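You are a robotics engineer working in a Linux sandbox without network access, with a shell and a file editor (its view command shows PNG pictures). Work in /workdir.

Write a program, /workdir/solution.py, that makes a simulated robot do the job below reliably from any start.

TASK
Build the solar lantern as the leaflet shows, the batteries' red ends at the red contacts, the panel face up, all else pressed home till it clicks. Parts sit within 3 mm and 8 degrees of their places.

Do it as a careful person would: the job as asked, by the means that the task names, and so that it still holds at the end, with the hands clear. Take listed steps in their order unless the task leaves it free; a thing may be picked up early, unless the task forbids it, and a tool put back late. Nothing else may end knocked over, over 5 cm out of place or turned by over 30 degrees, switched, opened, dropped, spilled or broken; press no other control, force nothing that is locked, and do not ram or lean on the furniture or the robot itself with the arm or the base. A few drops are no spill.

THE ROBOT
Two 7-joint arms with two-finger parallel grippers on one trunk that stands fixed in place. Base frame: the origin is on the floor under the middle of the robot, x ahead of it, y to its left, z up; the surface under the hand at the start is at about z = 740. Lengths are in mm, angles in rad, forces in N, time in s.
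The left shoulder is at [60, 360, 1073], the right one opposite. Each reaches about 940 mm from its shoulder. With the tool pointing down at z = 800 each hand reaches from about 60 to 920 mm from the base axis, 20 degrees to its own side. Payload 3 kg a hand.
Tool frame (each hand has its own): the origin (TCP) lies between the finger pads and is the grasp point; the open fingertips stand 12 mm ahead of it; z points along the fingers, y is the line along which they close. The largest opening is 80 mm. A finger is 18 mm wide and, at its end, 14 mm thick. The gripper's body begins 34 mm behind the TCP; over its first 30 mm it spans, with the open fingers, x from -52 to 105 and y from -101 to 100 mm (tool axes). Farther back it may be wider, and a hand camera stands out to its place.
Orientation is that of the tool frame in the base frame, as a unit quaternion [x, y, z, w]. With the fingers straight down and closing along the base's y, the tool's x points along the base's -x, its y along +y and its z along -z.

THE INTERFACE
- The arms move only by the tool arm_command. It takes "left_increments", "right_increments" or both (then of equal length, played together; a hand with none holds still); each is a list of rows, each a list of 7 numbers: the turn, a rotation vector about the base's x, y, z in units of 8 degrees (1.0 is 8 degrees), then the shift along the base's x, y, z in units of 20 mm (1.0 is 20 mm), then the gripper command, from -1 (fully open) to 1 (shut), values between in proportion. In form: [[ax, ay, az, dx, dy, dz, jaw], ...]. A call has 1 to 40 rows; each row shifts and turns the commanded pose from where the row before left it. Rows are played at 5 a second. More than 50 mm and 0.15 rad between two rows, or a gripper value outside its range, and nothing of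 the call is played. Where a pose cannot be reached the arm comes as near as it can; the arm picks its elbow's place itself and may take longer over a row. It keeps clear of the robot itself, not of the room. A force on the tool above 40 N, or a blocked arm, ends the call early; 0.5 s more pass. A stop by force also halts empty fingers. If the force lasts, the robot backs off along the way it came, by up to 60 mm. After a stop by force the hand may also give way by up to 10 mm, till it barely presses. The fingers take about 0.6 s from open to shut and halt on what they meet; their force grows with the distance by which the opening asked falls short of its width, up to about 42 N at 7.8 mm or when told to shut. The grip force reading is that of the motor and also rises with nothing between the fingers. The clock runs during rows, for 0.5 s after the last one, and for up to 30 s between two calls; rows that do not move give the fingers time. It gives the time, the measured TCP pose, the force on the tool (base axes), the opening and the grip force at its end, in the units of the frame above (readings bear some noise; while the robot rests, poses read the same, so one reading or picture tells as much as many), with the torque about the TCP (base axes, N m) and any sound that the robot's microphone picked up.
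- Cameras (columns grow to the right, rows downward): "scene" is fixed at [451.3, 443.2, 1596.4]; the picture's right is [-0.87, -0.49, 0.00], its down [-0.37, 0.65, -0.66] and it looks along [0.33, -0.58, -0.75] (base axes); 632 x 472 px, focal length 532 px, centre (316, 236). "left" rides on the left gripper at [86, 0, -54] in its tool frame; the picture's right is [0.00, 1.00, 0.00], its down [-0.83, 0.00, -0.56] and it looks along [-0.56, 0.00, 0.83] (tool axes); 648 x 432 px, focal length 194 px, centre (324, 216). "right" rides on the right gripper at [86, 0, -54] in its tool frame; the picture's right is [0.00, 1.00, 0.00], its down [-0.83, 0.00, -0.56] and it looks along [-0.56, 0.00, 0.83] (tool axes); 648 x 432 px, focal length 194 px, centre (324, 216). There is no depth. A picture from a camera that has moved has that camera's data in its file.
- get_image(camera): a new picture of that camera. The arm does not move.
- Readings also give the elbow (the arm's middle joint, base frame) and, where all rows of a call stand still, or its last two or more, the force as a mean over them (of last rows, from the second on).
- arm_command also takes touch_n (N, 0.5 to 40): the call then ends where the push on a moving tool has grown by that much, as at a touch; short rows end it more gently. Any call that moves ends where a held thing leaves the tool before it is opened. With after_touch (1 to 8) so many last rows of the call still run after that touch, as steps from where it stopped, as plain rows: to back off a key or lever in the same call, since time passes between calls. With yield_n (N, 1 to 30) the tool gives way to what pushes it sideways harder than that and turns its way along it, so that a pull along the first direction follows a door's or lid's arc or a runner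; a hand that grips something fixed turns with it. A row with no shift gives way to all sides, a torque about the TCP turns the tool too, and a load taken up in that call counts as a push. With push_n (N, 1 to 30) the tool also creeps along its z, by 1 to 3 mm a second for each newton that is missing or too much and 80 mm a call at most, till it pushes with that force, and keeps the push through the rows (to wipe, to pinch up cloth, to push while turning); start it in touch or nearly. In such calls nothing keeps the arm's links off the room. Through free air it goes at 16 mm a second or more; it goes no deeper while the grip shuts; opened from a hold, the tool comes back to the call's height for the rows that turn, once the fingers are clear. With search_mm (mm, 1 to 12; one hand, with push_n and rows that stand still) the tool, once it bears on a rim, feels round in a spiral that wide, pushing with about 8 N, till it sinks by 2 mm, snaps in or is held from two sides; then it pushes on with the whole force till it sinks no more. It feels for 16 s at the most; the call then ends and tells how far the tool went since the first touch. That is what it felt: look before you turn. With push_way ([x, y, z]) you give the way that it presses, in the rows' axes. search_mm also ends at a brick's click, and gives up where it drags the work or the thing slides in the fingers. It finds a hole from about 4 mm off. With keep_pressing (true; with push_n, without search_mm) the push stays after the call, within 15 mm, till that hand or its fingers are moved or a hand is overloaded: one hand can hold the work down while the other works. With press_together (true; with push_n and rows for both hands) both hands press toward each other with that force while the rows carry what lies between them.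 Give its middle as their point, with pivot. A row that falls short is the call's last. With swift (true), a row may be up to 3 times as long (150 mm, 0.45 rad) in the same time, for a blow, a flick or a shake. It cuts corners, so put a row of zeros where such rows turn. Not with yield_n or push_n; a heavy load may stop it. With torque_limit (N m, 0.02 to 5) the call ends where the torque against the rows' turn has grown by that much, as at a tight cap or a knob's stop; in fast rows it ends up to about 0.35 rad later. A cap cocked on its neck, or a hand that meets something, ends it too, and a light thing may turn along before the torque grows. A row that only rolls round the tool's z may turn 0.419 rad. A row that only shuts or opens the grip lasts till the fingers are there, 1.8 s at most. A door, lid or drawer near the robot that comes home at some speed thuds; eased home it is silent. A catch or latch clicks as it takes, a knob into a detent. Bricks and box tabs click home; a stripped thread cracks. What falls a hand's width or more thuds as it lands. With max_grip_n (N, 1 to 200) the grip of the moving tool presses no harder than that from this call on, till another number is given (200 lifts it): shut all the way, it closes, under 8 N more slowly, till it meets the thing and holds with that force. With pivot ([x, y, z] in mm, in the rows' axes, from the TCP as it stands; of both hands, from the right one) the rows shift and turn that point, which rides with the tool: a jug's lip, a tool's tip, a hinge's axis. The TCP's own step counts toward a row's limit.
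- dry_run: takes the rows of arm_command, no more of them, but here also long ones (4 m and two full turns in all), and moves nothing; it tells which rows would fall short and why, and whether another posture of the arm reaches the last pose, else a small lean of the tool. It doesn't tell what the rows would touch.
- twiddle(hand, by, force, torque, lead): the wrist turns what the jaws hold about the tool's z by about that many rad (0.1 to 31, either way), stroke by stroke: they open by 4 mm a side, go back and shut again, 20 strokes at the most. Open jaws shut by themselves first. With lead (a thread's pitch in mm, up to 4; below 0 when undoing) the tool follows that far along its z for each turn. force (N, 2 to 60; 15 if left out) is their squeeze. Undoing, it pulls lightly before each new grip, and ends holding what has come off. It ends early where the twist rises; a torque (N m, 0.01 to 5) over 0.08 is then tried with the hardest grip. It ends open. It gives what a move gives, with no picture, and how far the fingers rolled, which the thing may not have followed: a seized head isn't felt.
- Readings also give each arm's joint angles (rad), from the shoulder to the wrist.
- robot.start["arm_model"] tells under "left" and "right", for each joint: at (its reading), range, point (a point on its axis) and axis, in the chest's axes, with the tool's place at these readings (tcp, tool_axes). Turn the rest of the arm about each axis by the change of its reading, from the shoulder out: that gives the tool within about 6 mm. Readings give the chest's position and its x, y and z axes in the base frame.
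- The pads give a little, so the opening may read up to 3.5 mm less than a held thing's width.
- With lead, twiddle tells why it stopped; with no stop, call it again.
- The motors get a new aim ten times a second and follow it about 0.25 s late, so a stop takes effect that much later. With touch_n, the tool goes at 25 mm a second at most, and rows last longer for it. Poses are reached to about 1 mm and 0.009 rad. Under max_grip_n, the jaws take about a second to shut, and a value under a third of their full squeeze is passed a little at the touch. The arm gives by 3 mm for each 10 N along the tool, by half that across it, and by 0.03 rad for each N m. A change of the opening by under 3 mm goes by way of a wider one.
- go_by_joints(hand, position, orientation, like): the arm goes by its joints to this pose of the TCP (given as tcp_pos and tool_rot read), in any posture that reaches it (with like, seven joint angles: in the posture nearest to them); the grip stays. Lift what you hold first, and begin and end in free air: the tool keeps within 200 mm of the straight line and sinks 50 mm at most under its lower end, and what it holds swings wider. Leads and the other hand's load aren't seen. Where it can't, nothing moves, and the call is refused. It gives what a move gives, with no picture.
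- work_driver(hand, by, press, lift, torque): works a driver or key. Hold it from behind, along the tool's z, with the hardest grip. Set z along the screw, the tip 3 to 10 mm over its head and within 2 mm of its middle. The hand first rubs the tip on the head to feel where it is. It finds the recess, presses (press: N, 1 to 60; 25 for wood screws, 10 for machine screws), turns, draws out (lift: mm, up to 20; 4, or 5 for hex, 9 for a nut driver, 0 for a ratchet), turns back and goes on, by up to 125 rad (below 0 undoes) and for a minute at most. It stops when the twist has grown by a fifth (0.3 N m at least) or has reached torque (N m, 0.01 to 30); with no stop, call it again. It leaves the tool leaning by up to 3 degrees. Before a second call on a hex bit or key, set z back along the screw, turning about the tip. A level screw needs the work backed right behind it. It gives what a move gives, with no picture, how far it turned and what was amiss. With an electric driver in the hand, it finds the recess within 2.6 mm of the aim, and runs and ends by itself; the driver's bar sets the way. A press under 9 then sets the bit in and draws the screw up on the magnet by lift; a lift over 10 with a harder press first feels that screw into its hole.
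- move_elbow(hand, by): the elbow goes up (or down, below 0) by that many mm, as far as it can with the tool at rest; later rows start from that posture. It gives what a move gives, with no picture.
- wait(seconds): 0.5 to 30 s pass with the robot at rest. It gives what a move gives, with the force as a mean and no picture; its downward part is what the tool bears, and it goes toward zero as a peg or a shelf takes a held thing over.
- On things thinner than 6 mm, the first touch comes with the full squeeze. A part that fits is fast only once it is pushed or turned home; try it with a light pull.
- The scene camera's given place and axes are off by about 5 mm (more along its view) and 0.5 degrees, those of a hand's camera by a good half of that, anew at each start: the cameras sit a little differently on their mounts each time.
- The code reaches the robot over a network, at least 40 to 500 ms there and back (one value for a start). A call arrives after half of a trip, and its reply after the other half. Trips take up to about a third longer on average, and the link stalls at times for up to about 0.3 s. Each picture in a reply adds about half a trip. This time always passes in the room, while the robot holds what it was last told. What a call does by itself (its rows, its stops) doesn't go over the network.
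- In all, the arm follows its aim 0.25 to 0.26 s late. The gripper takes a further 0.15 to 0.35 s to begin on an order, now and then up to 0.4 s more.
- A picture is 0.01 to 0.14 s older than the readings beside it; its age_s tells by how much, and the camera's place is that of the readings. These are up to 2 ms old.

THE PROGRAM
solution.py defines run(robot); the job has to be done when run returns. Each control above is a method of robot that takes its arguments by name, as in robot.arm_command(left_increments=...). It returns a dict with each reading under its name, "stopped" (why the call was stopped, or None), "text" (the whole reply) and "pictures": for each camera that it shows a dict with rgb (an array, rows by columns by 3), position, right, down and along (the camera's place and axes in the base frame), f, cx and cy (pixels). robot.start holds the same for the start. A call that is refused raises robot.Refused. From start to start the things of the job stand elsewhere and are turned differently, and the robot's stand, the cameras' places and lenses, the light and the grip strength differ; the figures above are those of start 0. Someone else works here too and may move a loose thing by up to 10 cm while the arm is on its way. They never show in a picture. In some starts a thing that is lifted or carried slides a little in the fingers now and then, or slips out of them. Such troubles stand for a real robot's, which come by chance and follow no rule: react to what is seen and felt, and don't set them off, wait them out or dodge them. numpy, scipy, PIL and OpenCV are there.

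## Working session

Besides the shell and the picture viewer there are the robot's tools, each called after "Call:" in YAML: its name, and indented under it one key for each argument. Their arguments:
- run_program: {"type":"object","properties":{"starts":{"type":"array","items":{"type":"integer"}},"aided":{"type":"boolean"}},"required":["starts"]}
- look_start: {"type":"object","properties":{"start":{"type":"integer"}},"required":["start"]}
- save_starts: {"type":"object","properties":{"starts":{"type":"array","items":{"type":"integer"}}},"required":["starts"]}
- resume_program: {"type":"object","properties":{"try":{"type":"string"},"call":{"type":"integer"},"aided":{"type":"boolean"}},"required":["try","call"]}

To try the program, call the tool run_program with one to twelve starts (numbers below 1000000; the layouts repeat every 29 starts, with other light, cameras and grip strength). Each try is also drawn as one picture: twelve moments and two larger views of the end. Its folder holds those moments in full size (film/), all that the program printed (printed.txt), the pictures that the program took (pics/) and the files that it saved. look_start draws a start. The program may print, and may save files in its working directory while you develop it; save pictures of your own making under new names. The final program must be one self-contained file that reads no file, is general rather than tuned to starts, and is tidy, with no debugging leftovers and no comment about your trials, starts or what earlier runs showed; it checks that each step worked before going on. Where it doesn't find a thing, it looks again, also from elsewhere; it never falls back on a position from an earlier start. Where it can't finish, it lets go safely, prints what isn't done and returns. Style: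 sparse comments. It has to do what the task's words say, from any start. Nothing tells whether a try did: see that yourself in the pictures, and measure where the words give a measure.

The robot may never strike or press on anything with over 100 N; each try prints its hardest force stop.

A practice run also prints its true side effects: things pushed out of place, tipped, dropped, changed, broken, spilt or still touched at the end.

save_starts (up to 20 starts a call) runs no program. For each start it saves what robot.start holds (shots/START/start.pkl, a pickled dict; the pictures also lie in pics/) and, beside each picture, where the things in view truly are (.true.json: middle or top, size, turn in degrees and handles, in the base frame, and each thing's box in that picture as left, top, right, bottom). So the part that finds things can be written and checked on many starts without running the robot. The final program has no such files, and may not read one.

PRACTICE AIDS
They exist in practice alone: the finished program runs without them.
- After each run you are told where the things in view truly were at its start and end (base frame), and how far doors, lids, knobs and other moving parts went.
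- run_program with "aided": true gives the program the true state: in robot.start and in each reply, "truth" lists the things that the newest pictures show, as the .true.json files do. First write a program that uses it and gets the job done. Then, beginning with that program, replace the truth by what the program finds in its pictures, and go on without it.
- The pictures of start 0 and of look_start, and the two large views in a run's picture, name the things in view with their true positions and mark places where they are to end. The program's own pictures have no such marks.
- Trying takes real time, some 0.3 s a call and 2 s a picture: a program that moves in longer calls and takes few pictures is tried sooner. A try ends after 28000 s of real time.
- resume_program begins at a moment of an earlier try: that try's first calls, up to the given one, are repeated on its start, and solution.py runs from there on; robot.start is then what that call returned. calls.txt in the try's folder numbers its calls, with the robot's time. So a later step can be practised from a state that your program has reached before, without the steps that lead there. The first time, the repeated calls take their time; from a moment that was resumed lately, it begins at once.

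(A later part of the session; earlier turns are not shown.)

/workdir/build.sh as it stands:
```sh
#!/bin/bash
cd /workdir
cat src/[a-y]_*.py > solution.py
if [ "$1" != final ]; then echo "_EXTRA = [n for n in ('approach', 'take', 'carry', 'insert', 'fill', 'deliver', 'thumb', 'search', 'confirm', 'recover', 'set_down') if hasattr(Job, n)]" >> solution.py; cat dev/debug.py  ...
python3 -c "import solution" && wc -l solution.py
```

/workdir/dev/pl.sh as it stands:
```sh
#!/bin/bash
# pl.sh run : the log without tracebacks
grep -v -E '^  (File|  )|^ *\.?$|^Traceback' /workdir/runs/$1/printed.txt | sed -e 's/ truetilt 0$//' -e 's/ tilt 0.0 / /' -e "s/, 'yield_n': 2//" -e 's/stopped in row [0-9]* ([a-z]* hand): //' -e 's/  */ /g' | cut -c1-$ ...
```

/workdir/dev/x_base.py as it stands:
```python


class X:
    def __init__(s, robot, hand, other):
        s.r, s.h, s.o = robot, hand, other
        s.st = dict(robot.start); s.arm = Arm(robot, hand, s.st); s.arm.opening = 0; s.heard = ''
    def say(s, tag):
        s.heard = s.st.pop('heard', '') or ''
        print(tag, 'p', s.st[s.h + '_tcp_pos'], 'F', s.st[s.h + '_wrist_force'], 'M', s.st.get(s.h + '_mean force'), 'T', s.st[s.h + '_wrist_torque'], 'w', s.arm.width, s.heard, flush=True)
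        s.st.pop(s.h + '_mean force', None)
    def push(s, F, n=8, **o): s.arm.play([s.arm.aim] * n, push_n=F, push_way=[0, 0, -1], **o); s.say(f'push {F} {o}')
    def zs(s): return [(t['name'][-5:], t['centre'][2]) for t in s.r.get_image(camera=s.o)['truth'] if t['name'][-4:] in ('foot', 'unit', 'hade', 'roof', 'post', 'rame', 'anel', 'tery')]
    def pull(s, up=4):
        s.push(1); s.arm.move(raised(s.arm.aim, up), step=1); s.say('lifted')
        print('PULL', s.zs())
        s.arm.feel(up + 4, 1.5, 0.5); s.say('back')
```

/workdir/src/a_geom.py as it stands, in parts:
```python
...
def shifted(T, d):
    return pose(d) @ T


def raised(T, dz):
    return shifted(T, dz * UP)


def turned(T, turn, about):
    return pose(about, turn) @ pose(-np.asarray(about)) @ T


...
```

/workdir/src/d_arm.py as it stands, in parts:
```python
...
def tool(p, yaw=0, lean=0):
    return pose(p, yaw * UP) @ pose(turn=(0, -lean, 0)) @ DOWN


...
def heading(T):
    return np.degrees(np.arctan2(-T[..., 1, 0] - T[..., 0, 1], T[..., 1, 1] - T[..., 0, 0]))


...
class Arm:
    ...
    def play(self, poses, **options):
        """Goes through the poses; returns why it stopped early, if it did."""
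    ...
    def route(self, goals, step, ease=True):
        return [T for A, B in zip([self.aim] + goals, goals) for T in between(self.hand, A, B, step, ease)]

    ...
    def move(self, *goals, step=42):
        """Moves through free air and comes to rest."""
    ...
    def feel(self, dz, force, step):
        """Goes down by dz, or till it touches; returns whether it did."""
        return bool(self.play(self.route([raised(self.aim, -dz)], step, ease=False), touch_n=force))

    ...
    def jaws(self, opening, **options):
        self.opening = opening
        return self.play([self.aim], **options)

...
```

```bash
cd /workdir && cat > dev/x_a.py <<'EOF'

def run(robot):
    x = X(robot, 'left', 'right'); arm = x.arm
    arm.feel(20, 1.5, 0.8); x.say('touch')
    for F in (2, 3, 4, 6, 10, 12, 14, 17, 20, 25, 30):
        x.push(F, 10, yield_n=1)
        if 'pop' in x.heard: break
    for up in (5, 7, 10, 14, 20):
        x.push(1); arm.move(raised(arm.aim, up), step=2); x.say(f'lifted {up}')
        print(x.zs()[:4])
        arm.play(arm.route([raised(arm.aim, 2 - up)], 1.5, False)); x.say('down')
        for F in (2, 4, 8, 14):
            x.push(F, 8, yield_n=1)
            if x.heard: break
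        if x.heard == 'snap': break
    x.pull()
    print(' ' * 100)
EOF
cat dev/x_base.py dev/x_a.py > /tmp/x.py && ./build.sh /tmp/x.py; dev/pl.sh 014_start9 330 | sed -n '/PLAN roof/,$p' | cut -c1-200 | grep -v -E "pic |watch" | head -60
```

```text
1359 solution.py
[480|598] PLAN roof right last=True cost 2.5 lean 0 to [705.4 -75.4 847.5] call 261
[487|606] #267 r {'touch_n': 4} at [672.9, -259.3, 771.1] F [0.3, -0.5, -0.9] w 59.8 
[506|628] held 0.80 w 43.4 slid [ 0.4 -0. -0.2] [ 0.3 -0.1 -0.1] roof at [704.9 -75.3 911.7] yaw 73.9 tilt 0.2 ERR [-0.1 -0.3 0.7] yaw -0.1
[510|634] held 0.81 w 43.4 slid [ 0.6 0.1 -0.5] [ 0.4 -0.1 -0.1] roof at [704.8 -75.8 878.6] yaw 73.9 tilt 0.2 ERR [-0.2 0.2 0.6] yaw -0.1
[513|639] #282 r {'touch_n': 3} at [705.7, -75.9, 876.2] F [0.0, 0.6, -0.2] w 43.4 touch;
[516|643] #283 r {'push_n': 20} at [706.0, -75.8, 874.8] F [-0.8, 0.1, 18.1] w 43.4 snap, pop, snap 
[518|647] #284 r {'push_n': 1} at [705.5, -76.0, 874.7] F [0.6, 0.9, 0.5] w 43.4 
[522|654] PULL roof [0.8, -0.1, -0.7] [(' foot', 756.0), ('ttery', 767.0), ('ttery', 767.0), (' unit', 790.0), ('shade', 824.0), (' post', 803.0), (' post', 803.0), (' post', 803.0), (' post', 803.0),
[522|656] #288 r {'touch_n': 3} at [705.3, -76.0, 876.1] F [0.2, 0.7, -0.1] w 43.4 touch; 
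[527|658] #289 r {'push_n': 10} at [705.5, -75.9, 874.9] F [-1.2, -0.6, 9.2] w 43.4 
[528|660] #290 r {'push_n': 1} at [705.4, -76.0, 875.0] F [0.7, 0.9, -0.6] w 43.4 
[534|665] CONFIRM True clicked True sure 0.86 misfit 0.7 roof at [704.7 -75.8 861.1] yaw 73.4 tilt 0.1 ERR [-0.3 0.2 0.1] yaw 0.4
[541|668] PLAN solar panel right last=True cost 2.1 lean 0 to [705.1 -75.7 870.3] call 296
[548|676] #302 r {'touch_n': 4} at [647.4, 104.6, 769.3] F [-0.1, -0.8, -0.1] w 60.5 
[566|696] held 0.66 w 43.0 slid [-1.7 -0. -0.1] [-0.7 0.5 0.1] solar panel at [706.6 -77.3 921.6] yaw -106.9 tilt 0.7 ERR [ 2.6 -1.3 -0.4] yaw 0.1 truetilt 1
[569|701] held 0.54 w 43.0 slid [ 0.5 0.3 -1.6] [-0.5 -0.1 0.1] solar panel at [703.2 -75.1 887.8] yaw -106.9 tilt 0.8 ERR [ 0.2 -0.1 0.8] yaw 0.1 truetilt 1
[572|706] #316 r {'touch_n': 3} at [705.3, -76.2, 882.7] F [0.4, -0.8, 0.2] w 43.0 touch; 
[576|711] held 0.56 w 43.0 slid [ 2. -0.5 8.8] [ -0.2 -27.5 -0.3] solar panel at [707.5 -76.1 876.1] yaw -106.0 tilt 27.1 ERR [ 2.5 -1.1 -7.9] yaw -0.0 truetilt 1
[580|716] #322 r {'touch_n': 3} at [712.3, -77.2, 889.4] F [-0.1, -0.4, 0.2] w 43.0 touch; 
[586|722] CONFIRM True clicked False sure 0.62 misfit 1.9 solar panel at [704.1 -75.5 872.1] yaw -107.8 tilt 1.6 ERR [-0.9 -0.5 0.1] yaw -0.8
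[594|726] PLAN panel frame right last=True cost 1.8 lean 0 to [704.9 -75.5 860.5] call 328
[602|735] #334 r {'touch_n': 4} at [714.9, -397.1, 758.6] F [0.2, 0.0, -0.1] w 72.2 
[620|757] held 0.92 w 57.6 slid [ 0.2 -0.1 -0.2] [-0. -0.7 -0.2] panel frame at [703.2 -76.7 919.6] yaw -15.9 tilt 0.6 ERR [0.2 0.3 0.6] yaw 0.1
[624|763] held 0.86 w 57.6 slid [ 0.3 0.2 -0.4] [-0.1 -0.4 -0.1] panel frame at [703.9 -75.1 893.2] yaw -16.5 tilt 0.3 ERR [-0.1 -0.1 0.2] yaw -0.5 truetilt 1
[627|770] #348 r {'touch_n': 3} at [705.5, -75.5, 876.1] F [0.6, -0.5, 0.9] w 57.6 snap touch;
[631|774] #349 r {'push_n': 15} at [705.0, -75.2, 875.8] F [1.1, -0.4, 14.6] w 57.6 
[633|778] #350 r {'push_n': 1} at [704.7, -75.3, 876.0] F [-1.0, -0.1, 2.3] w 57.6 
[637|785] PULL panel frame [1.1, 0.9, -1.7] [(' foot', 756.0), ('panel', 876.0), ('ttery', 767.0), ('ttery', 767.0), (' unit', 790.0), ('shade', 822.0), (' post', 803.0), (' post', 803.0), (' post', 8
[637|787] #354 r {'touch_n': 3} at [704.8, -75.7, 875.9] F [0.2, 0.8, -1.5] w 57.6 touch; 
[642|790] #355 r {'push_n': 10} at [704.9, -75.3, 875.7] F [-1.1, -1.5, 10.5] w 57.6 
[643|794] #356 r {'push_n': 1} at [704.4, -75.4, 875.8] F [1.6, 0.3, 3.4] w 57.6 
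[649|799] CONFIRM True clicked True sure 0.90 misfit 1.1 panel frame at [704.6 -75.6 869.6] yaw -16.6 tilt 0.7 ERR [-0.4 0.4 0.6] yaw -0.6
[661|805] END pictures 115 calls 362
```

Call:
resume_program:
  try: "014_start9"
  call: 133
  aided: true

```text
start 9: the program ran to its end; ended at 350 s after 48 calls; force stops 0; side effects: sl shade is still touched; picture: runs/017_start9/film.png
truly, at the start (base frame, mm): lantern foot middle [705.0, -74.0, 756.0], turned -106.0 degrees; lantern solar panel middle [647.0, 105.0, 756.0], turned -76.0 degrees; red-ended battery middle [621.0, 206.0, 753.0], turned 14.0 degrees; red-ended battery middle [633.0, 162.0, 753.0], turned 14.0 degrees; lamp unit middle [844.0, -30.0, 774.0], turned -109.0 degrees; opal shade middle [754.0, 193.0, 776.0], turned -105.0 degrees; corner post middle [803.0, -299.0, 804.0], turned -71.0 degrees; corner post middle [816.0, -337.0, 804.0], turned -71.0 degrees; corner post middle [829.0, -375.0, 804.0], turned -71.0 degrees; corner post middle [842.0, -413.0, 804.0], turned -71.0 degrees; lantern roof middle [673.0, -259.0, 754.0], turned -98.0 degrees; panel frame middle [715.0, -397.0, 748.0], turned -89.0 degrees; parts rest middle [636.0, 148.0, 747.0], turned -76.0 degrees
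truly, at the end (base frame, mm): lantern foot middle [698.0, -71.0, 756.0], turned -106.0 degrees; lantern solar panel middle [647.0, 105.0, 756.0], turned -76.0 degrees; lamp unit middle [698.0, -70.0, 792.0], turned -106.0 degrees; opal shade middle [699.0, -71.0, 820.0], turned -106.0 degrees; corner post middle [803.0, -299.0, 804.0], turned -71.0 degrees; corner post middle [816.0, -337.0, 804.0], turned -71.0 degrees; corner post middle [829.0, -375.0, 804.0], turned -71.0 degrees; corner post middle [842.0, -413.0, 804.0], turned -71.0 degrees; lantern roof middle [673.0, -259.0, 754.0], turned -98.0 degrees; panel frame middle [715.0, -397.0, 748.0], turned -89.0 degrees; parts rest middle [636.0, 148.0, 747.0], turned -76.0 degrees; post holder middle [822.0, -356.0, 752.0], turned -71.0 degrees; leaflet middle [1058.0, 28.0, 873.0], turned -75.0 degrees
[-0.81, 0.71, 2.88] T [-0.05, -0.01, 0.03] w 53.6 
push 8 {'yield_n': 1} p [703.6, -73.7, 839.3] F [0.5, 0.2, 7.5] M [-0.21, 0.47, 6.7] T [0.0, -0.04, 0.02] w 53.6 
push 14 {'yield_n': 1} p [703.6, -73.7, 839.3] F [-0.2, -1.7, 12.8] M [-0.68, 0.29, 12.36] T [-0.01, -0.04, 0.02] w 53.6 
push 1 {} p [702.6, -73.0, 839.3] F [3.1, -1.8, 1.1] M [2.48, -1.92, 2.47] T [-0.14, -0.2, 0.02] w 53.6 
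lifted 14 p [702.6, -72.5, 852.9] F [0.9, 1.5, -0.2] M None T [0.03, -0.01, -0.03] w 53.6 
[(' foot', 756.0), ('panel', 756.0), (' unit', 804.0), ('shade', 832.0)]
down p [702.0, -72.2, 841.7] F [-0.2, -0.1, -0.5] M None T [-0.04, 0.0, 0.0] w 53.6 
push 2 {'yield_n': 1} p [701.9, -72.4, 840.4] F [0.2, 0.4, 0.2] M [-0.06, 0.09, 1.18] T [0.01, -0.01, 0.01] w 53.6 
push 4 {'yield_n': 1} p [702.0, -72.4, 839.9] F [0.9, 0.1, 2.7] M [0.02, 0.11, 2.75] T [0.02, 0.01, 0.05] w 53.6 
push 8 {'yield_n': 1} p [701.8, -72.3, 839.1] F [2.2, -0.8, 7.3] M [-0.54, -0.08, 6.28] T [-0.05, -0.1, -0.01] w 53.6 
push 14 {'yield_n': 1} p [702.0, -72.4, 839.1] F [-1.4, 0.1, 12.3] M [-1.0, 0.48, 12.2] T [-0.11, -0.12, 0.0] w 53.6 
push 1 {} p [701.1, -72.1, 839.4] F [3.0, -1.9, 0.0] M [2.34, -1.46, 1.78] T [-0.19, -0.22, 0.0] w 53.6 
lifted 20 p [700.7, -72.3, 859.3] F [-0.7, 0.7, 0.3] M None T [0.02, -0.02, 0.0] w 53.6 
[(' foot', 756.0), ('panel', 756.0), (' unit', 810.0), ('shade', 838.0)]
down p [700.9, -71.5, 841.9] F [-0.1, -1.4, 0.0] M None T [-0.05, 0.01, -0.03] w 53.6 
push 2 {'yield_n': 1} p [701.1, -71.6, 840.2] F [0.4, 0.0, 1.8] M [0.1, -0.4, 0.95] T [-0.02, -0.04, 0.02] w 53.6 
push 4 {'yield_n': 1} p [700.7, -71.7, 839.3] F [-1.2, 0.6, 2.7] M [-0.38, -0.2, 2.66] T [-0.09, -0.04, -0.01] w 53.6 
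push 8 {'yield_n': 1} p [700.3, -71.7, 839.1] F [0.6, 1.7, 6.8] M [-1.0, 0.94, 6.31] T [-0.09, -0.14, 0.0] w 53.6 
push 14 {'yield_n': 1} p [700.4, -71.7, 839.1] F [-1.4, 1.0, 12.7] M [-1.16, 0.59, 12.1] T [0.03, -0.05, 0.02] w 53.6 
push 1 {} p [700.2, -71.5, 839.3] F [1.5, -1.5, 0.5] M [1.47, -1.31, 1.83] T [-0.14, -0.13, -0.02] w 53.6 
lifted p [699.8, -71.0, 843.6] F [-0.3, -0.2, -2.2] M None T [-0.01, 0.03, 0.01] w 53.6 
PULL [(' foot', 756.0), ('panel', 756.0), (' unit', 794.0), ('shade', 822.0), (' post', 804.0), (' post', 804.0), (' post', 804.0), (' post', 804.0), (' roof', 754.0), ('frame', 748.0)]
back p [700.0, -71.0, 841.1] F [0.2, -1.3, -1.7] M None T [-0.05, -0.03, 0.03] w 53.6
```

```bash
cd /workdir && cut -c1-150 runs/017_start9/printed.txt | head -28; for s in 1 2 4 7; do echo == $s; dev/pl.sh 014_start$s 330 | grep -E "PULL|pop" | sed -e "s/(' post', 80[34].0), //g" -e "s/('ttery', 7[67].\.0), //g" | cut -c1-190; done; echo; dev/pl.sh 012_start18 200 | grep -E "PLAN|pop|snap"
```

```text
touch p [706.9, -76.0, 845.7] F [-0.3, 0.0, -0.1] M None T [0.04, 0.01, -0.03] w 53.6 
push 2 {'yield_n': 1} p [706.7, -75.9, 840.5] F [-0.6, -0.4, 1.6] M [-0.1, 0.77, 0.07] T [0.02, -0.04, -0.02] w 53.6 
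push 3 {'yield_n': 1} p [706.6, -75.9, 840.3] F [0.1, -0.6, 2.8] M [-0.12, 0.08, 2.51] T [0.01, 0.02, 0.02] w 53.6 
push 4 {'yield_n': 1} p [706.7, -76.0, 839.2] F [0.4, 1.0, 3.0] M [0.21, 0.58, 3.05] T [0.08, 0.04, 0.02] w 53.6 snap, pop
push 1 {} p [706.4, -76.0, 839.2] F [0.9, -0.9, 1.9] M [0.56, 0.03, 1.08] T [0.03, 0.05, 0.03] w 53.6 
lifted 5 p [706.3, -76.3, 843.0] F [0.2, -1.0, -0.5] M None T [0.0, 0.0, 0.01] w 53.6 
[(' foot', 756.0), ('panel', 756.0), (' unit', 794.0), ('shade', 822.0)]
down p [706.5, -76.1, 840.5] F [0.3, 0.3, -0.4] M None T [0.08, -0.02, 0.05] w 53.6 
push 2 {'yield_n': 1} p [706.4, -76.0, 840.4] F [-0.2, 0.3, 1.4] M [0.15, 0.36, 1.57] T [0.03, -0.02, -0.02] w 53.6 
push 4 {'yield_n': 1} p [706.7, -76.3, 839.8] F [-0.2, 1.1, 3.5] M [-0.37, 0.42, 2.74] T [0.06, 0.01, 0.01] w 53.6 
push 8 {'yield_n': 1} p [706.6, -76.3, 839.2] F [-1.5, 0.4, 7.0] M [-0.25, 0.76, 6.63] T [0.09, 0.13, 0.04] w 53.6 
push 14 {'yield_n': 1} p [706.6, -76.3, 839.2] F [0.2, -2.2, 14.3] M [-0.47, 0.01, 12.64] T [0.11, 0.15, 0.01] w 53.6 
push 1 {} p [705.8, -75.4, 839.5] F [2.8, -1.1, 1.8] M [2.45, -1.77, 2.19] T [-0.11, -0.17, 0.04] w 53.6 
lifted 7 p [704.8, -74.2, 845.6] F [0.2, 0.7, -1.1] M None T [0.02, 0.0, 0.02] w 53.6 
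[(' foot', 756.0), ('panel', 756.0), (' unit', 796.0), ('shade', 824.0)]
down p [705.4, -75.0, 840.8] F [0.5, -1.0, 0.8] M None T [-0.14, 0.01, 0.01] w 53.6 
push 2 {'yield_n': 1} p [705.5, -75.2, 840.7] F [0.1, -0.2, -0.8] M [-0.15, -0.64, 1.31] T [-0.04, -0.02, 0.01] w 53.6 
push 4 {'yield_n': 1} p [705.2, -75.0, 839.3] F [-1.2, 0.0, 2.9] M [-0.39, -0.29, 2.75] T [-0.1, -0.03, 0.01] w 53.6 
push 8 {'yield_n': 1} p [705.1, -74.9, 839.2] F [1.1, -0.4, 7.3] M [0.07, 0.08, 6.92] T [-0.03, 0.04, 0.03] w 53.6 
push 14 {'yield_n': 1} p [705.3, -75.1, 839.2] F [0.5, 0.4, 12.1] M [-0.97, 0.94, 12.8] T [-0.09, -0.08, 0.0] w 53.6 
push 1 {} p [704.8, -74.6, 839.3] F [2.3, -3.1, 1.2] M [2.58, -2.02, 1.85] T [-0.21, -0.17, 0.03] w 53.6 
lifted 10 p [703.9, -74.1, 848.3] F [0.9, -0.5, -0.9] M None T [-0.01, 0.04, 0.02] w 53.6 
[(' foot', 756.0), ('panel', 756.0), (' unit', 799.0), ('shade', 827.0)]
down p [704.0, -73.9, 840.3] F [0.5, -0.2, 0.3] M None T [-0.05, -0.01, -0.02] w 53.6 
push 2 {'yield_n': 1} p [704.1, -74.0, 840.0] F [0.4, 0.0, 2.6] M [0.01, 0.13, 1.77] T [-0.03, 0.0, 0.0] w 53.6 
push 4 {'yield_n': 1} p [704.0, -73.8, 839.5] F [-0.9, 1.5, 2.7] M [-0.81, 0.71, 2.88] T [-0.05, -0.01, 0.03] w 53.6 
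push 8 {'yield_n': 1} p [703.6, -73.7, 839.3] F [0.5, 0.2, 7.5] M [-0.21, 0.47, 6.7] T [0.0, -0.04, 0.02] w 53.6 
push 14 {'yield_n': 1} p [703.6, -73.7, 839.3] F [-0.2, -1.7, 12.8] M [-0.68, 0.29, 12.36] T [-0.01, -0.04, 0.02] w 53.6 
== 1
[246|297] PULL lamp unit [1.1, -0.5, -4.6] [(' foot', 761.0), (' unit', 795.0)]
[337|405] #179 r {'push_n': 15} at [796.5, -117.9, 839.7] F [1.0, 0.7, 13.6] w 53.5 pop 
[344|414] PULL shade [0.3, 0.5, -1.1] [(' foot', 756.0), (' unit', 796.0), ('shade', 824.0)]
[595|696] #325 r {'push_n': 20} at [793.4, -118.9, 874.6] F [0.1, -0.6, 17.5] w 43.9 snap, pop, snap 
[602|704] PULL roof [-0.1, -0.5, -0.8] [(' foot', 756.0), (' unit', 790.0), ('shade', 824.0), (' roof', 866.0)]
== 2
[217|283] PULL lamp unit [0.6, 1.1, -4.8] [(' foot', 761.0), (' unit', 794.0)]
[276|356] #137 l {'push_n': 15} at [709.4, -107.4, 839.8] F [-1.9, 1.3, 12.8] w 53.7 snap, pop 
[283|366] PULL shade [0.3, 0.7, -0.8] [(' foot', 756.0), (' unit', 796.0), ('shade', 824.0)]
[573|687] #289 r {'push_n': 20} at [705.6, -106.9, 873.0] F [-2.8, -2.6, 20.4] w 43.1 snap, pop 
[580|698] PULL roof [-0.1, 1.1, -1.8] [(' foot', 756.0), (' unit', 790.0), ('shade', 824.0), (' roof', 867.0)]
== 4
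[219|284] PULL lamp unit [-0.7, -0.1, -5.0] [(' foot', 762.0), (' unit', 795.0)]
[280|362] #142 l {'push_n': 15} at [752.8, -46.1, 844.3] F [1.3, -2.4, 14.1] w 53.9 snap, pop 
[287|375] PULL shade [-0.2, 0.4, -0.8] [(' foot', 756.0), (' unit', 795.0), ('shade', 823.0)]
[570|681] #296 r {'push_n': 20} at [752.5, -47.4, 874.2] F [-1.6, 0.5, 18.6] w 43.4 pop, snap 
[578|695] PULL roof [2.1, -0.3, -1.9] [(' foot', 756.0), (' unit', 790.0), ('shade', 822.0), (' roof', 864.0)]
[583|700] #303 r {'push_n': 10} at [751.8, -48.1, 873.7] F [-3.1, -1.3, 9.6] w 43.4 pop 
[711|834] #376 r {'push_n': 15} at [751.4, -47.9, 876.8] F [-2.9, -1.5, 15.1] w 57.4 pop 
[718|844] PULL panel frame [0.7, -0.7, -1.7] [(' foot', 756.0), ('panel', 877.0), (' unit', 790.0), ('shade', 823.0), (' roof', 866.0), ('frame', 874.0)]
== 7
[234|300] PULL lamp unit [-0.3, -0.4, -5.0] [(' foot', 760.0), (' unit', 794.0)]
[281|365] #156 l {'push_n': 15} at [777.6, -116.0, 844.9] F [-1.9, 1.9, 14.8] w 54.0 snap, pop 
[288|374] PULL shade [0.6, -0.1, -1.4] [(' foot', 756.0), (' unit', 796.0), ('shade', 824.0)]
[542|662] #314 r {'push_n': 20} at [775.1, -114.7, 873.8] F [-0.5, -0.1, 18.0] w 43.3 snap, pop, snap 
[549|671] PULL roof [-1.3, 0.4, -2.2] [(' foot', 756.0), (' unit', 790.0), ('shade', 823.0), (' roof', 866.0)]

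[45|79] PLAN battery right last=True cost 2.7 lean 0 to [722.6 -68.8 760. ] call 23
[91|137] #48 r {'push_n': 1} at [721.1, -67.7, 774.0] F [-0.4, -0.1, 0.5] w 12.9 snap 
[106|154] PLAN battery left last=True cost 3.6 lean 5 to [693.3 -81.8 760. ] call 54
[144|209] #80 l {'push_n': 12} at [694.4, -81.5, 774.1] F [-3.7, 2.1, 12.0] w 12.5 snap 
[157|224] PLAN lamp unit left last=True cost 2.4 lean 5 to [707.4 -74.7 756. ] call 87
[191|276] #110 l {'push_n': 15} at [707.7, -74.7, 811.9] F [-1.1, 2.1, 14.5] w 17.2 snap 
[205|292] PLAN shade left last=True cost 5.0 lean 10 to [706.8 -73.8 782.5] call 117
[238|346] #140 l {'push_n': 15} at [708.0, -76.0, 840.1] F [-1.0, 1.4, 14.2] w 53.7 snap, pop 
[253|361] PLAN post right last=True cost 2.8 lean 5 to [762.6 -93.7 744.5] call 147
[285|413] #168 r {'touch_n': 3} at [762.1, -94.3, 847.7] F [1.7, -0.3, 0.1] w 7.0 snap touch;
[304|433] PLAN post right last=True cost 2.8 lean 5 to [ 685.6 -130.3 744.5] call 176
[334|479] #197 r {'touch_n': 3} at [686.5, -130.2, 848.4] F [0.4, -1.0, -1.2] w 7.1 snap touch;
[352|499] PLAN post right last=True cost 3.2 lean 5 to [725.9 -18.5 744.5] call 205
[386|551] #229 r {'touch_n': 3} at [725.9, -19.0, 848.2] F [0.7, 0.3, -1.8] w 7.3 snap touch;
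[404|570] PLAN post right last=True cost 3.4 lean 10 to [650.2 -54.2 744.5] call 237
[436|615] #258 r {'touch_n': 3} at [649.6, -54.2, 847.9] F [-1.8, -1.3, -0.4] w 6.9 snap touch;
[454|634] PLAN roof right last=True cost 2.5 lean 0 to [705.8 -73.9 848. ] call 266
[489|688] #289 r {'push_n': 20} at [707.7, -73.3, 874.6] F [-1.9, -0.7, 18.1] w 43.1 snap, pop 
[491|693] #290 r {'push_n': 1} at [706.8, -74.0, 875.1] F [1.3, 1.9, 1.0] w 43.1 snap 
[504|706] PLAN solar panel right last=True cost 1.7 lean 0 to [705.9 -74.5 871. ] call 296
[552|768] PLAN panel frame right last=True cost 1.8 lean 0 to [705.9 -74.3 861. ] call 327
[587|826] #350 r {'push_n': 15} at [707.2, -73.3, 875.8] F [-3.3, -0.5, 13.3] w 57.3 snap 
```

```bash
cd /workdir && cat > dev/x_a.py <<'EOF'

def run(robot):
    x = X(robot, 'left', 'right'); arm = x.arm
    arm.feel(20, 1.5, 0.8); x.say('touch')
    x.push(1.5, 10, yield_n=1)
    T = arm.T
    arm.jaws(64); x.say('open'); print(x.zs()[:4])
    arm.move(raised(T, 40), step=8)
    arm.jaws(40)
    arm.move(tool(T[:3, 3] + (-1.3, 0.3, 30), heading(T)), step=3); x.say('over')
    for F in (2, 3, 4, 5, 6, 8, 10, 12, 14, 17, 20, 25, 30):
        x.push(F, 8, yield_n=1)
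        if 'pop' in x.heard: break
    print(' ' * 100)
EOF
cat dev/x_base.py dev/x_a.py > /tmp/x.py && ./build.sh /tmp/x.py
```

```text
1356 solution.py
```

Call:
resume_program:
  try: "014_start9"
  call: 133
  aided: true

```text
start 9: the program ran to its end; ended at 271 s after 11 calls; force stops 0; side effects: sl shade is still touched; picture: runs/018_start9/film.png
truly, at the start (base frame, mm): lantern foot middle [705.0, -74.0, 756.0], turned -106.0 degrees; lantern solar panel middle [647.0, 105.0, 756.0], turned -76.0 degrees; red-ended battery middle [621.0, 206.0, 753.0], turned 14.0 degrees; red-ended battery middle [633.0, 162.0, 753.0], turned 14.0 degrees; lamp unit middle [844.0, -30.0, 774.0], turned -109.0 degrees; opal shade middle [754.0, 193.0, 776.0], turned -105.0 degrees; corner post middle [803.0, -299.0, 804.0], turned -71.0 degrees; corner post middle [816.0, -337.0, 804.0], turned -71.0 degrees; corner post middle [829.0, -375.0, 804.0], turned -71.0 degrees; corner post middle [842.0, -413.0, 804.0], turned -71.0 degrees; lantern roof middle [673.0, -259.0, 754.0], turned -98.0 degrees; panel frame middle [715.0, -397.0, 748.0], turned -89.0 degrees; parts rest middle [636.0, 148.0, 747.0], turned -76.0 degrees
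truly, at the end (base frame, mm): lantern foot middle [706.0, -75.0, 756.0], turned -106.0 degrees; lantern solar panel middle [647.0, 105.0, 756.0], turned -76.0 degrees; lamp unit middle [706.0, -75.0, 790.0], turned -106.0 degrees; opal shade middle [706.0, -75.0, 818.0], turned -106.0 degrees; corner post middle [803.0, -299.0, 804.0], turned -71.0 degrees; corner post middle [816.0, -337.0, 804.0], turned -71.0 degrees; corner post middle [829.0, -375.0, 804.0], turned -71.0 degrees; corner post middle [842.0, -413.0, 804.0], turned -71.0 degrees; lantern roof middle [673.0, -259.0, 754.0], turned -98.0 degrees; panel frame middle [715.0, -397.0, 748.0], turned -89.0 degrees; post holder middle [822.0, -356.0, 752.0], turned -71.0 degrees; parts rest middle [636.0, 148.0, 747.0], turned -76.0 degrees; leaflet middle [1058.0, 28.0, 873.0], turned -75.0 degrees
touch p [706.9, -76.0, 845.7] F [-0.3, 0.0, -0.1] M None T [0.04, 0.01, -0.03] w 53.6 
push 1.5 {'yield_n': 1} p [706.7, -75.8, 841.6] F [-0.2, 1.1, -0.7] M [-0.15, 0.09, -0.3] T [0.0, -0.01, -0.05] w 53.6 
open p [706.7, -76.1, 841.4] F [0.0, -0.7, 0.3] M [-0.33, 0.16, 0.05] T [-0.01, 0.01, 0.02] w 63.6 
[(' foot', 756.0), ('panel', 756.0), (' unit', 790.0), ('shade', 819.0)]
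over p [704.9, -75.0, 871.3] F [0.1, 0.4, 0.3] M [-0.1, -0.04, 0.08] T [0.02, 0.01, -0.04] w 39.6 
push 2 {'yield_n': 1} p [705.2, -75.9, 867.3] F [0.4, 0.4, 3.9] M [-0.1, 0.0, 0.82] T [0.04, 0.01, -0.01] w 39.6 
push 3 {'yield_n': 1} p [705.2, -75.9, 867.3] F [-0.7, 0.3, 3.4] M [-0.36, 0.19, 2.78] T [0.03, 0.0, -0.03] w 39.6 
push 4 {'yield_n': 1} p [705.1, -75.5, 866.4] F [-1.2, 1.4, 5.1] M [-0.59, 0.44, 3.34] T [0.04, 0.02, 0.0] w 39.6 snap
push 5 {'yield_n': 1} p [705.0, -75.3, 866.2] F [-1.4, 0.8, 5.1] M [-0.77, 0.37, 4.86] T [0.06, -0.02, 0.0] w 39.4 pop
```

```bash
cd /workdir && dev/pl.sh 014_start4 420 | sed -n '/PLAN roof/,$p' | grep -v -E "pic |watch| held " | sed -e "s/(' post', 80[34].0), //g" -e "s/('ttery', 7[67].\.0), //g" | cut -c1-190;  dev/pl.sh 014_start1 200 | sed -n '/PLAN shade/,/PLAN post/p' | grep -v -E "pic |watch| held "| cut -c1-190; tail -5 runs/018_start9/calls.txt; ls runs/018_start9
```

```text
[528|639] PLAN roof right last=True cost 2.6 lean 0 to [751.7 -47.8 847.5] call 272
[539|648] #280 r {'touch_n': 4} at [698.4, -246.2, 769.9] F [-0.4, 0.1, -0.3] w 60.1 
[566|677] #295 r {'touch_n': 3} at [752.0, -47.7, 874.5] F [1.2, 0.8, -1.7] w 43.4 snap touch;
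[570|681] #296 r {'push_n': 20} at [752.5, -47.4, 874.2] F [-1.6, 0.5, 18.6] w 43.4 pop, snap 
[572|685] #297 r {'push_n': 1} at [751.7, -47.8, 874.3] F [0.2, 0.0, 2.8] w 43.4 
[578|695] PULL roof [2.1, -0.3, -1.9] [(' foot', 756.0), (' unit', 790.0), ('shade', 822.0), (' roof', 864.0)]
[578|698] #302 r {'touch_n': 3} at [751.4, -47.8, 875.3] F [0.3, 1.6, -0.5] w 43.4 touch; 
[583|700] #303 r {'push_n': 10} at [751.8, -48.1, 873.7] F [-3.1, -1.3, 9.6] w 43.4 pop 
[585|702] #304 r {'push_n': 1} at [751.3, -48.4, 874.1] F [-0.4, 0.0, 1.0] w 43.4 snap 
[591|708] CONFIRM True clicked True sure 0.89 misfit 0.8 roof at [750.5 -48.2 861.3] yaw -3.1 tilt 0.1 ERR [-0.5 -0.2 0.3] yaw -0.1
[598|713] PLAN solar panel right last=True cost 2.0 lean 0 to [750.6 -47.8 870.3] call 310
[605|720] #316 r {'touch_n': 4} at [629.6, -34.0, 767.4] F [-0.5, 0.0, 0.6] w 60.5 
[633|748] #331 r {'touch_n': 3} at [752.7, -47.6, 882.5] F [0.5, -0.6, 0.8] w 42.5 touch; 
[642|758] #337 r {'touch_n': 3} at [752.7, -48.8, 882.7] F [-0.2, 0.4, 0.2] w 42.5 touch; 
[650|768] #343 r {'touch_n': 3} at [749.4, -45.8, 884.5] F [-0.2, 0.1, 0.3] w 42.5 touch; 
[658|780] #349 r {'touch_n': 3} at [752.6, -47.3, 882.5] F [-0.7, -0.3, 0.2] w 42.5 touch; 
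[665|786] CONFIRM True clicked False sure 0.60 misfit 2.2 solar panel at [749.7 -46.5 872.7] yaw -93.4 tilt 0.8 ERR [-1.3 1.5 0.7] yaw -0.4
[673|790] PLAN panel frame right last=True cost 1.8 lean 0 to [750.8 -47.6 860.5] call 355
[682|798] #361 r {'touch_n': 4} at [749.0, -418.5, 759.1] F [0.4, 0.3, -0.4] w 71.5 
[707|831] #375 r {'touch_n': 3} at [750.9, -48.1, 877.1] F [0.3, 1.4, -1.4] w 57.4 snap touch;
[711|834] #376 r {'push_n': 15} at [751.4, -47.9, 876.8] F [-2.9, -1.5, 15.1] w 57.4 pop 
[714|838] #377 r {'push_n': 1} at [750.4, -48.4, 877.0] F [1.0, 0.8, -0.4] w 57.4 snap 
[718|844] PULL panel frame [0.7, -0.7, -1.7] [(' foot', 756.0), ('panel', 877.0), (' unit', 790.0), ('shade', 823.0), (' roof', 866.0), ('frame', 874.0)]
[718|848] #381 r {'touch_n': 3} at [750.0, -48.1, 878.1] F [1.4, 0.1, 1.6] w 57.4 touch; 
[723|850] #382 r {'push_n': 10} at [750.2, -48.3, 876.7] F [1.0, -0.1, 10.5] w 57.4 
[725|853] #383 r {'push_n': 1} at [750.0, -48.2, 876.8] F [-0.5, 0.1, -0.3] w 57.4 
[731|858] CONFIRM True clicked True sure 0.92 misfit 0.5 panel frame at [750.7 -47.7 869.2] yaw -3.0 tilt 0.6 ERR [0.7 0.3 0.2] yaw 0.0
[743|866] END pictures 119 calls 390
[264|315] PLAN shade left last=False cost 8.9 lean 5 to [585. -30. 740.] call 136
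[271|324] #142 l {'touch_n': 4} at [825.1, 153.2, 800.7] F [0.1, 0.0, 0.6] w 69.3 
[290|352] #153 l {'touch_n': 2.5} at [586.9, -31.6, 798.4] F [-0.4, -0.2, 0.9] w 53.8 touch; t
[301|359] PLAN shade right last=True cost 2.5 lean 0 to [ 794.5 -117.7 782. ] call 157
[308|367] #163 r {'touch_n': 4} at [586.7, -29.1, 800.7] F [0.7, -0.3, -0.2] w 69.9 
[334|402] #178 r {'touch_n': 3} at [796.4, -117.9, 839.9] F [1.6, 0.2, 0.5] w 53.5 snap touch; 
[337|405] #179 r {'push_n': 15} at [796.5, -117.9, 839.7] F [1.0, 0.7, 13.6] w 53.5 pop 
[340|408] #180 r {'push_n': 1} at [796.0, -118.1, 839.7] F [0.6, 0.2, 0.4] w 53.5 
[344|414] PULL shade [0.3, 0.5, -1.1] [(' foot', 756.0), ('ttery', 767.0), ('ttery', 767.0), (' unit', 796.0), ('shade', 824.0)]
[344|417] #184 r {'touch_n': 3} at [795.9, -118.3, 840.8] F [0.2, 0.8, 1.3] w 53.5 touch; 
[348|420] #185 r {'push_n': 10} at [795.8, -118.3, 839.4] F [1.2, 0.0, 8.1] w 53.5 
[350|422] #186 r {'push_n': 1} at [795.8, -118.3, 839.4] F [0.6, 0.2, 0.1] w 53.5 
[355|427] CONFIRM True clicked True sure 0.82 misfit 1.0 shade at [ 794.9 -118.1 818.7] yaw -12.3 ERR [-0.1 -0.1 0.7] yaw -0.3
[363|432] PLAN post right last=True cost 3.8 lean 5 to [ 827.7 -167.6 744. ] call 192
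140 261.6 s arm_command
141 263.9 s arm_command
142 266.4 s arm_command
143 268.7 s arm_command
144 271.2 s arm_command
calls.txt
film
film.png
pics
printed.txt
solution.py
```

```bash
cd /workdir && cat > dev/x_a.py <<'EOF'

def run(robot):
    x = X(robot, 'left', 'right'); arm = x.arm
    arm.move(raised(arm.aim, -9), step=2); x.say('near')
    for k in range(40):
        F = np.array(x.st.get('left_mean force') or (0, 0, 0)) if k == 0 else F
        T = shifted(arm.aim, (0.08 * F[0], 0.08 * F[1], -0.4))
        arm.play([T] * 6); F = np.array(x.st['left_mean force']); x.say(f'step {k}')
        if 'pop' in x.heard or F[2] > 32: break
    print(' ' * 100)
EOF
cat dev/x_base.py dev/x_a.py > /tmp/x.py && ./build.sh /tmp/x.py
```

```text
1352 solution.py
```

Call:
resume_program:
  try: "014_start9"
  call: 133

```text
start 9: the program ran to its end; ended at 263 s after 7 calls; force stops 0; side effects: sl shade is still touched; picture: runs/019_start9/film.png
truly, at the start (base frame, mm): lantern foot middle [705.0, -74.0, 756.0], turned -106.0 degrees; lantern solar panel middle [647.0, 105.0, 756.0], turned -76.0 degrees; red-ended battery middle [621.0, 206.0, 753.0], turned 14.0 degrees; red-ended battery middle [633.0, 162.0, 753.0], turned 14.0 degrees; lamp unit middle [844.0, -30.0, 774.0], turned -109.0 degrees; opal shade middle [754.0, 193.0, 776.0], turned -105.0 degrees; corner post middle [803.0, -299.0, 804.0], turned -71.0 degrees; corner post middle [816.0, -337.0, 804.0], turned -71.0 degrees; corner post middle [829.0, -375.0, 804.0], turned -71.0 degrees; corner post middle [842.0, -413.0, 804.0], turned -71.0 degrees; lantern roof middle [673.0, -259.0, 754.0], turned -98.0 degrees; panel frame middle [715.0, -397.0, 748.0],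 turned -89.0 degrees; parts rest middle [636.0, 148.0, 747.0], turned -76.0 degrees
truly, at the end (base frame, mm): lantern foot middle [706.0, -76.0, 756.0], turned -106.0 degrees; lantern solar panel middle [647.0, 105.0, 756.0], turned -76.0 degrees; lamp unit middle [706.0, -76.0, 790.0], turned -106.0 degrees; opal shade middle [706.0, -75.0, 818.0], turned -106.0 degrees; corner post middle [803.0, -299.0, 804.0], turned -71.0 degrees; corner post middle [816.0, -337.0, 804.0], turned -71.0 degrees; corner post middle [829.0, -375.0, 804.0], turned -71.0 degrees; corner post middle [842.0, -413.0, 804.0], turned -71.0 degrees; lantern roof middle [673.0, -259.0, 754.0], turned -98.0 degrees; panel frame middle [715.0, -397.0, 748.0], turned -89.0 degrees; parts rest middle [636.0, 148.0, 747.0], turned -76.0 degrees; post holder middle [822.0, -356.0, 752.0], turned -71.0 degrees; leaflet middle [1058.0, 28.0, 873.0], turned -75.0 degrees
near p [706.9, -76.2, 841.4] F [0.0, 2.6, -0.8] M None T [0.14, 0.02, -0.05] w 53.6 
step 0 p [706.8, -76.0, 841.4] F [-0.3, 1.9, -0.5] M [-0.13, 0.75, -0.26] T [0.04, 0.0, -0.07] w 53.6 
step 1 p [706.8, -76.0, 841.3] F [-0.1, 0.1, 0.0] M [-0.4, 0.68, -0.2] T [0.04, 0.02, 0.0] w 53.6 
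step 2 p [706.8, -76.0, 840.4] F [-0.2, 1.3, 0.3] M [-0.01, 0.5, 0.47] T [0.02, 0.0, -0.01] w 53.6 
step 3 p [706.8, -76.0, 840.3] F [0.4, -0.7, 2.2] M [0.25, 0.17, 2.41] T [0.01, 0.02, 0.03] w 53.6 
step 4 p [706.7, -76.0, 840.2] F [0.3, 0.5, 2.9] M [0.14, -0.21, 2.6] T [0.03, 0.01, 0.01] w 53.6 
step 5 p [706.6, -75.6, 839.3] F [-0.2, -0.4, 3.2] M [0.19, 0.15, 2.76] T [0.15, 0.08, 0.02] w 53.6 snap, pop
```

```bash
cd /workdir && cat > dev/x_a.py <<'EOF'

def run(robot):
    x = X(robot, 'left', 'right'); arm = x.arm
    arm.feel(20, 1.5, 0.8); x.say('touch')
    x.push(2); x.push(4)
    for k in range(2):
        x.st.update(robot.wait(seconds=2)); x.say('wait')
    F = np.array(x.st['left_wrist_force'])
    for k in range(40):
        T = shifted(arm.aim, (0.15 * F[0], 0.15 * F[1], -0.5))
        arm.play([T] * 6); F = np.array(x.st['left_mean force']); x.say(f'step {k}')
        if 'pop' in x.heard or F[2] > 32: break
    print(' ' * 100)
EOF
cat dev/x_base.py dev/x_a.py > /tmp/x.py && ./build.sh /tmp/x.py
```

```text
1355 solution.py
```

Call:
resume_program:
  try: "014_start9"
  call: 133

```text
start 9: the program ran to its end; ended at 266 s after 7 calls; force stops 0; side effects: sl shade is still touched; picture: runs/020_start9/film.png
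truly, at the start (base frame, mm): lantern foot middle [705.0, -74.0, 756.0], turned -106.0 degrees; lantern solar panel middle [647.0, 105.0, 756.0], turned -76.0 degrees; red-ended battery middle [621.0, 206.0, 753.0], turned 14.0 degrees; red-ended battery middle [633.0, 162.0, 753.0], turned 14.0 degrees; lamp unit middle [844.0, -30.0, 774.0], turned -109.0 degrees; opal shade middle [754.0, 193.0, 776.0], turned -105.0 degrees; corner post middle [803.0, -299.0, 804.0], turned -71.0 degrees; corner post middle [816.0, -337.0, 804.0], turned -71.0 degrees; corner post middle [829.0, -375.0, 804.0], turned -71.0 degrees; corner post middle [842.0, -413.0, 804.0], turned -71.0 degrees; lantern roof middle [673.0, -259.0, 754.0], turned -98.0 degrees; panel frame middle [715.0, -397.0, 748.0], turned -89.0 degrees; parts rest middle [636.0, 148.0, 747.0], turned -76.0 degrees
truly, at the end (base frame, mm): lantern foot middle [706.0, -76.0, 756.0], turned -106.0 degrees; lantern solar panel middle [647.0, 105.0, 756.0], turned -76.0 degrees; lamp unit middle [706.0, -76.0, 790.0], turned -106.0 degrees; opal shade middle [705.0, -76.0, 818.0], turned -106.0 degrees; corner post middle [803.0, -299.0, 804.0], turned -71.0 degrees; corner post middle [816.0, -337.0, 804.0], turned -71.0 degrees; corner post middle [829.0, -375.0, 804.0], turned -71.0 degrees; corner post middle [842.0, -413.0, 804.0], turned -71.0 degrees; lantern roof middle [673.0, -259.0, 754.0], turned -98.0 degrees; panel frame middle [715.0, -397.0, 748.0], turned -89.0 degrees; parts rest middle [636.0, 148.0, 747.0], turned -76.0 degrees; post holder middle [822.0, -356.0, 752.0], turned -71.0 degrees; leaflet middle [1058.0, 28.0, 873.0], turned -75.0 degrees
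touch p [706.9, -76.0, 845.7] F [-0.3, 0.0, -0.1] M None T [0.04, 0.01, -0.03] w 53.6 
push 2 {} p [706.7, -75.9, 840.8] F [-0.1, 1.3, -0.7] M [-0.12, 0.3, -0.18] T [0.01, -0.01, -0.06] w 53.6 
push 4 {} p [706.8, -75.9, 839.5] F [-1.4, 3.0, 4.5] M [-0.77, 2.23, 2.92] T [0.18, 0.11, -0.05] w 53.6 snap
wait p [706.8, -76.0, 839.5] F [-1.0, 2.7, 4.1] M [-0.87, 2.84, 4.1] T [0.19, 0.12, -0.06] w 53.6 
wait p [706.9, -76.1, 839.5] F [-0.5, 1.8, 3.8] M [-0.75, 2.7, 4.1] T [0.17, 0.13, -0.02] w 53.6 
step 0 p [706.8, -76.0, 839.5] F [0.1, 1.4, 4.1] M [-0.08, 0.72, 3.82] T [0.17, 0.12, -0.03] w 53.6 
step 1 p [706.4, -75.9, 839.5] F [1.0, 0.2, 3.4] M [1.44, 0.51, 3.83] T [0.16, 0.04, -0.01] w 53.6 pop
```

```bash
cd /workdir && cat > dev/x_a.py <<'EOF'

def run(robot):
    x = X(robot, 'right', 'left'); arm = x.arm
    x.say('start')
    arm.feel(30, 2, 1); x.say('touch')
    for F in (2, 3, 4, 6):
        x.push(F, 8, yield_n=1)
        if 'snap' in x.heard: break
    def rd():
        arm.play([arm.aim] * 5)
        F, T = np.array(x.st['right_mean force']), np.array(x.st['right_wrist_torque'])
        M = -(np.cross((arm.T[:3, 3] - (705.5, -75.2, 756)) / 1000, F) + T)
        h = x.st.pop('heard', '') or ''
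        print('   ', arm.T[:3, 3], 'F', F, 'M', np.round(M * 1000), h, flush=True)
        return F, M, h
    for Fz, d, turn in ((10, (0.5, 0, 0), (0, 0, 0)), (10, (0, -0.5, 0), (0, 0, 0)), (3, (-0.4, 0, 0), (0, 0, 0)), (10, (0, 0, 0), (0.3, 0, 0)), (10, (0, 0, 0), (0, 0.3, 0))):
        x.push(8, 10, yield_n=1); x.push(Fz, 10, yield_n=1); print('CASE', Fz, d, turn)
        A = arm.aim
        for k in range(1, 8):
            arm.play([shifted(turned(A, k * np.array(turn), A[:3, 3]), k * np.array(d))])
            F, M, h = rd()
            if 'pop' in h: break
        arm.play([A]); rd()
    print(' ' * 100)
EOF
cat dev/x_base.py dev/x_a.py > /tmp/x.py && ./build.sh /tmp/x.py
```

```text
1366 solution.py
```

Call:
resume_program:
  try: "014_start9"
  call: 99

```text
start 9: the program ran to its end; ended at 334 s after 93 calls; force stops 0; side effects: sl lamp is still touched; picture: runs/021_start9/film.png
truly, at the start (base frame, mm): lantern foot middle [705.0, -74.0, 756.0], turned -106.0 degrees; lantern solar panel middle [647.0, 105.0, 756.0], turned -76.0 degrees; red-ended battery middle [621.0, 206.0, 753.0], turned 14.0 degrees; red-ended battery middle [633.0, 162.0, 753.0], turned 14.0 degrees; lamp unit middle [844.0, -30.0, 774.0], turned -109.0 degrees; opal shade middle [754.0, 193.0, 776.0], turned -105.0 degrees; corner post middle [803.0, -299.0, 804.0], turned -71.0 degrees; corner post middle [816.0, -337.0, 804.0], turned -71.0 degrees; corner post middle [829.0, -375.0, 804.0], turned -71.0 degrees; corner post middle [842.0, -413.0, 804.0], turned -71.0 degrees; lantern roof middle [673.0, -259.0, 754.0], turned -98.0 degrees; panel frame middle [715.0, -397.0, 748.0], turned -89.0 degrees; parts rest middle [636.0, 148.0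, 747.0], turned -76.0 degrees
truly, at the end (base frame, mm): lantern foot middle [704.0, -76.0, 756.0], turned -106.0 degrees; lantern solar panel middle [647.0, 105.0, 756.0], turned -76.0 degrees; red-ended battery middle [690.0, -71.0, 767.0], turned -106.0 degrees; red-ended battery middle [719.0, -80.0, 767.0], turned -106.0 degrees; lamp unit middle [704.0, -76.0, 790.0], turned -107.0 degrees; opal shade middle [754.0, 193.0, 776.0], turned -105.0 degrees; corner post middle [803.0, -299.0, 804.0], turned -71.0 degrees; corner post middle [816.0, -337.0, 804.0], turned -71.0 degrees; corner post middle [829.0, -375.0, 804.0], turned -71.0 degrees; corner post middle [842.0, -413.0, 804.0], turned -71.0 degrees; lantern roof middle [673.0, -259.0, 754.0], turned -98.0 degrees; panel frame middle [715.0, -397.0, 748.0], turned -89.0 degrees; parts rest middle [636.0, 148.0, 747.0], turned -76.0 degrees; post holder middle [822.0, -356.0, 752.0], turned -71.0 degrees; leaflet middle [1058.0, 28.0, 873.0], turned -75.0 degrees
9.] 
    [705.5 -75.5 812. ] F [-2.5 -2.1 11.4] M [-174.   98.  -59.] 
push 8 {'yield_n': 1} p [705.5, -75.6, 812.1] F [2.2, 1.2, 7.9] M [0.48, 0.05, 7.47] T [0.08, -0.02, 0.03] w 16.8 
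push 3 {'yield_n': 1} p [705.5, -75.6, 812.1] F [0.0, 1.0, 2.9] M [-0.32, 1.1, 3.24] T [0.04, 0.01, -0.01] w 16.8 
CASE 3 (-0.4, 0, 0) (0, 0, 0)
    [705.4 -75.7 812.1] F [2.9 1.7 2.5] M [  76. -171.  -51.] 
    [705.3 -75.7 812.1] F [2.7 1.5 2.6] M [  86. -133.   29.] 
    [705.2 -75.8 812.1] F [3.3 1.7 2.2] M [  76. -185.   29.] 
    [704.  -76.3 812. ] F [2.6 0.5 0.8] M [ -13. -135.   -2.] 
    [704.  -76.3 812. ] F [ 2.4 -0.3  0.7] M [ -54. -114.   -3.] 
    [703.1 -76.4 812. ] F [ 3.  -0.3  0.4] M [ -37. -179.    6.] 
    [703.  -76.4 812. ] F [ 2.5 -0.1  0.7] M [  -6. -151.   -3.] 
    [703.6 -76.1 812. ] F [-3.6 -2.1  3. ] M [-137.  157.  -21.] 
push 8 {'yield_n': 1} p [703.6, -76.2, 812.0] F [0.2, -0.3, 7.9] M [-0.32, 0.34, 7.08] T [-0.04, 0.09, 0.05] w 16.8 
push 10 {'yield_n': 1} p [703.6, -76.1, 812.0] F [-1.1, 0.0, 10.4] M [-0.48, 0.0, 9.44] T [-0.08, 0.1, -0.01] w 16.8 
CASE 10 (0, 0, 0) (0.3, 0, 0)
    [703.7 -76.1 812.1] F [-0.4  0.   9.8] M [ 91. -63. -10.] 
    [703.7 -76.2 812. ] F [-0.   0.2  9.8] M [ 193.  -57. -130.] 
    [703.7 -76.1 812. ] F [-0.2  0.3  9.7] M [176. -83. -69.] 
    [703.7 -76.1 812. ] F [-0.8 -1.7 10. ] M [132. -42.   8.] 
    [704.2 -76.  811.9] F [-1.1 -1.6  9.6] M [269. 122. -51.] 
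    [704.3 -75.9 811.9] F [-1.1 -1.6  9.4] M [238.  99.  -1.] 
    [704.3 -76.  811.9] F [-0.8  0.4  9.4] M [428.  91.  81.] 
    [704.3 -75.8 811.8] F [-1.  -0.6  9.8] M [-156.  103.   -0.] 
push 8 {'yield_n': 1} p [704.3, -75.9, 811.8] F [-0.9, 0.3, 7.8] M [-0.55, -0.05, 7.74] T [0.15, -0.03, 0.06] w 16.8 
push 10 {'yield_n': 1} p [704.3, -75.9, 811.7] F [-0.6, 0.2, 9.3] M [-0.74, -0.06, 9.31] T [0.07, -0.06, 0.01] w 16.8 
CASE 10 (0, 0, 0) (0, 0.3, 0)
    [704.3 -75.9 811.7] F [-0.8 -0.1  9.8] M [-116.   73.  -50.] 
    [704.3 -75.9 811.7] F [1.8 0.8 9.2] M [ 64. -22. -50.] 
    [704.3 -75.9 811.7] F [-1.8 -0.   9.3] M [ 25. 279.  -9.] 
    [704.4 -75.9 811.7] F [-1.9 -0.1  9.2] M [ 20. 239. -19.] 
    [704.4 -75.9 811.7] F [-2.7 -2.1  9.5] M [-29. 332. -30.] 
    [704.4 -75.9 811.6] F [-0.2 -1.   8.9] M [ -41.  213. -101.] 
    [704.4 -75.8 811.6] F [-0.1 -1.1  8.9] M [   7.  203. -101.] 
    [704.2 -75.9 811.6] F [2.9 1.6 9.5] M [ 136. -262.  -10.]
```

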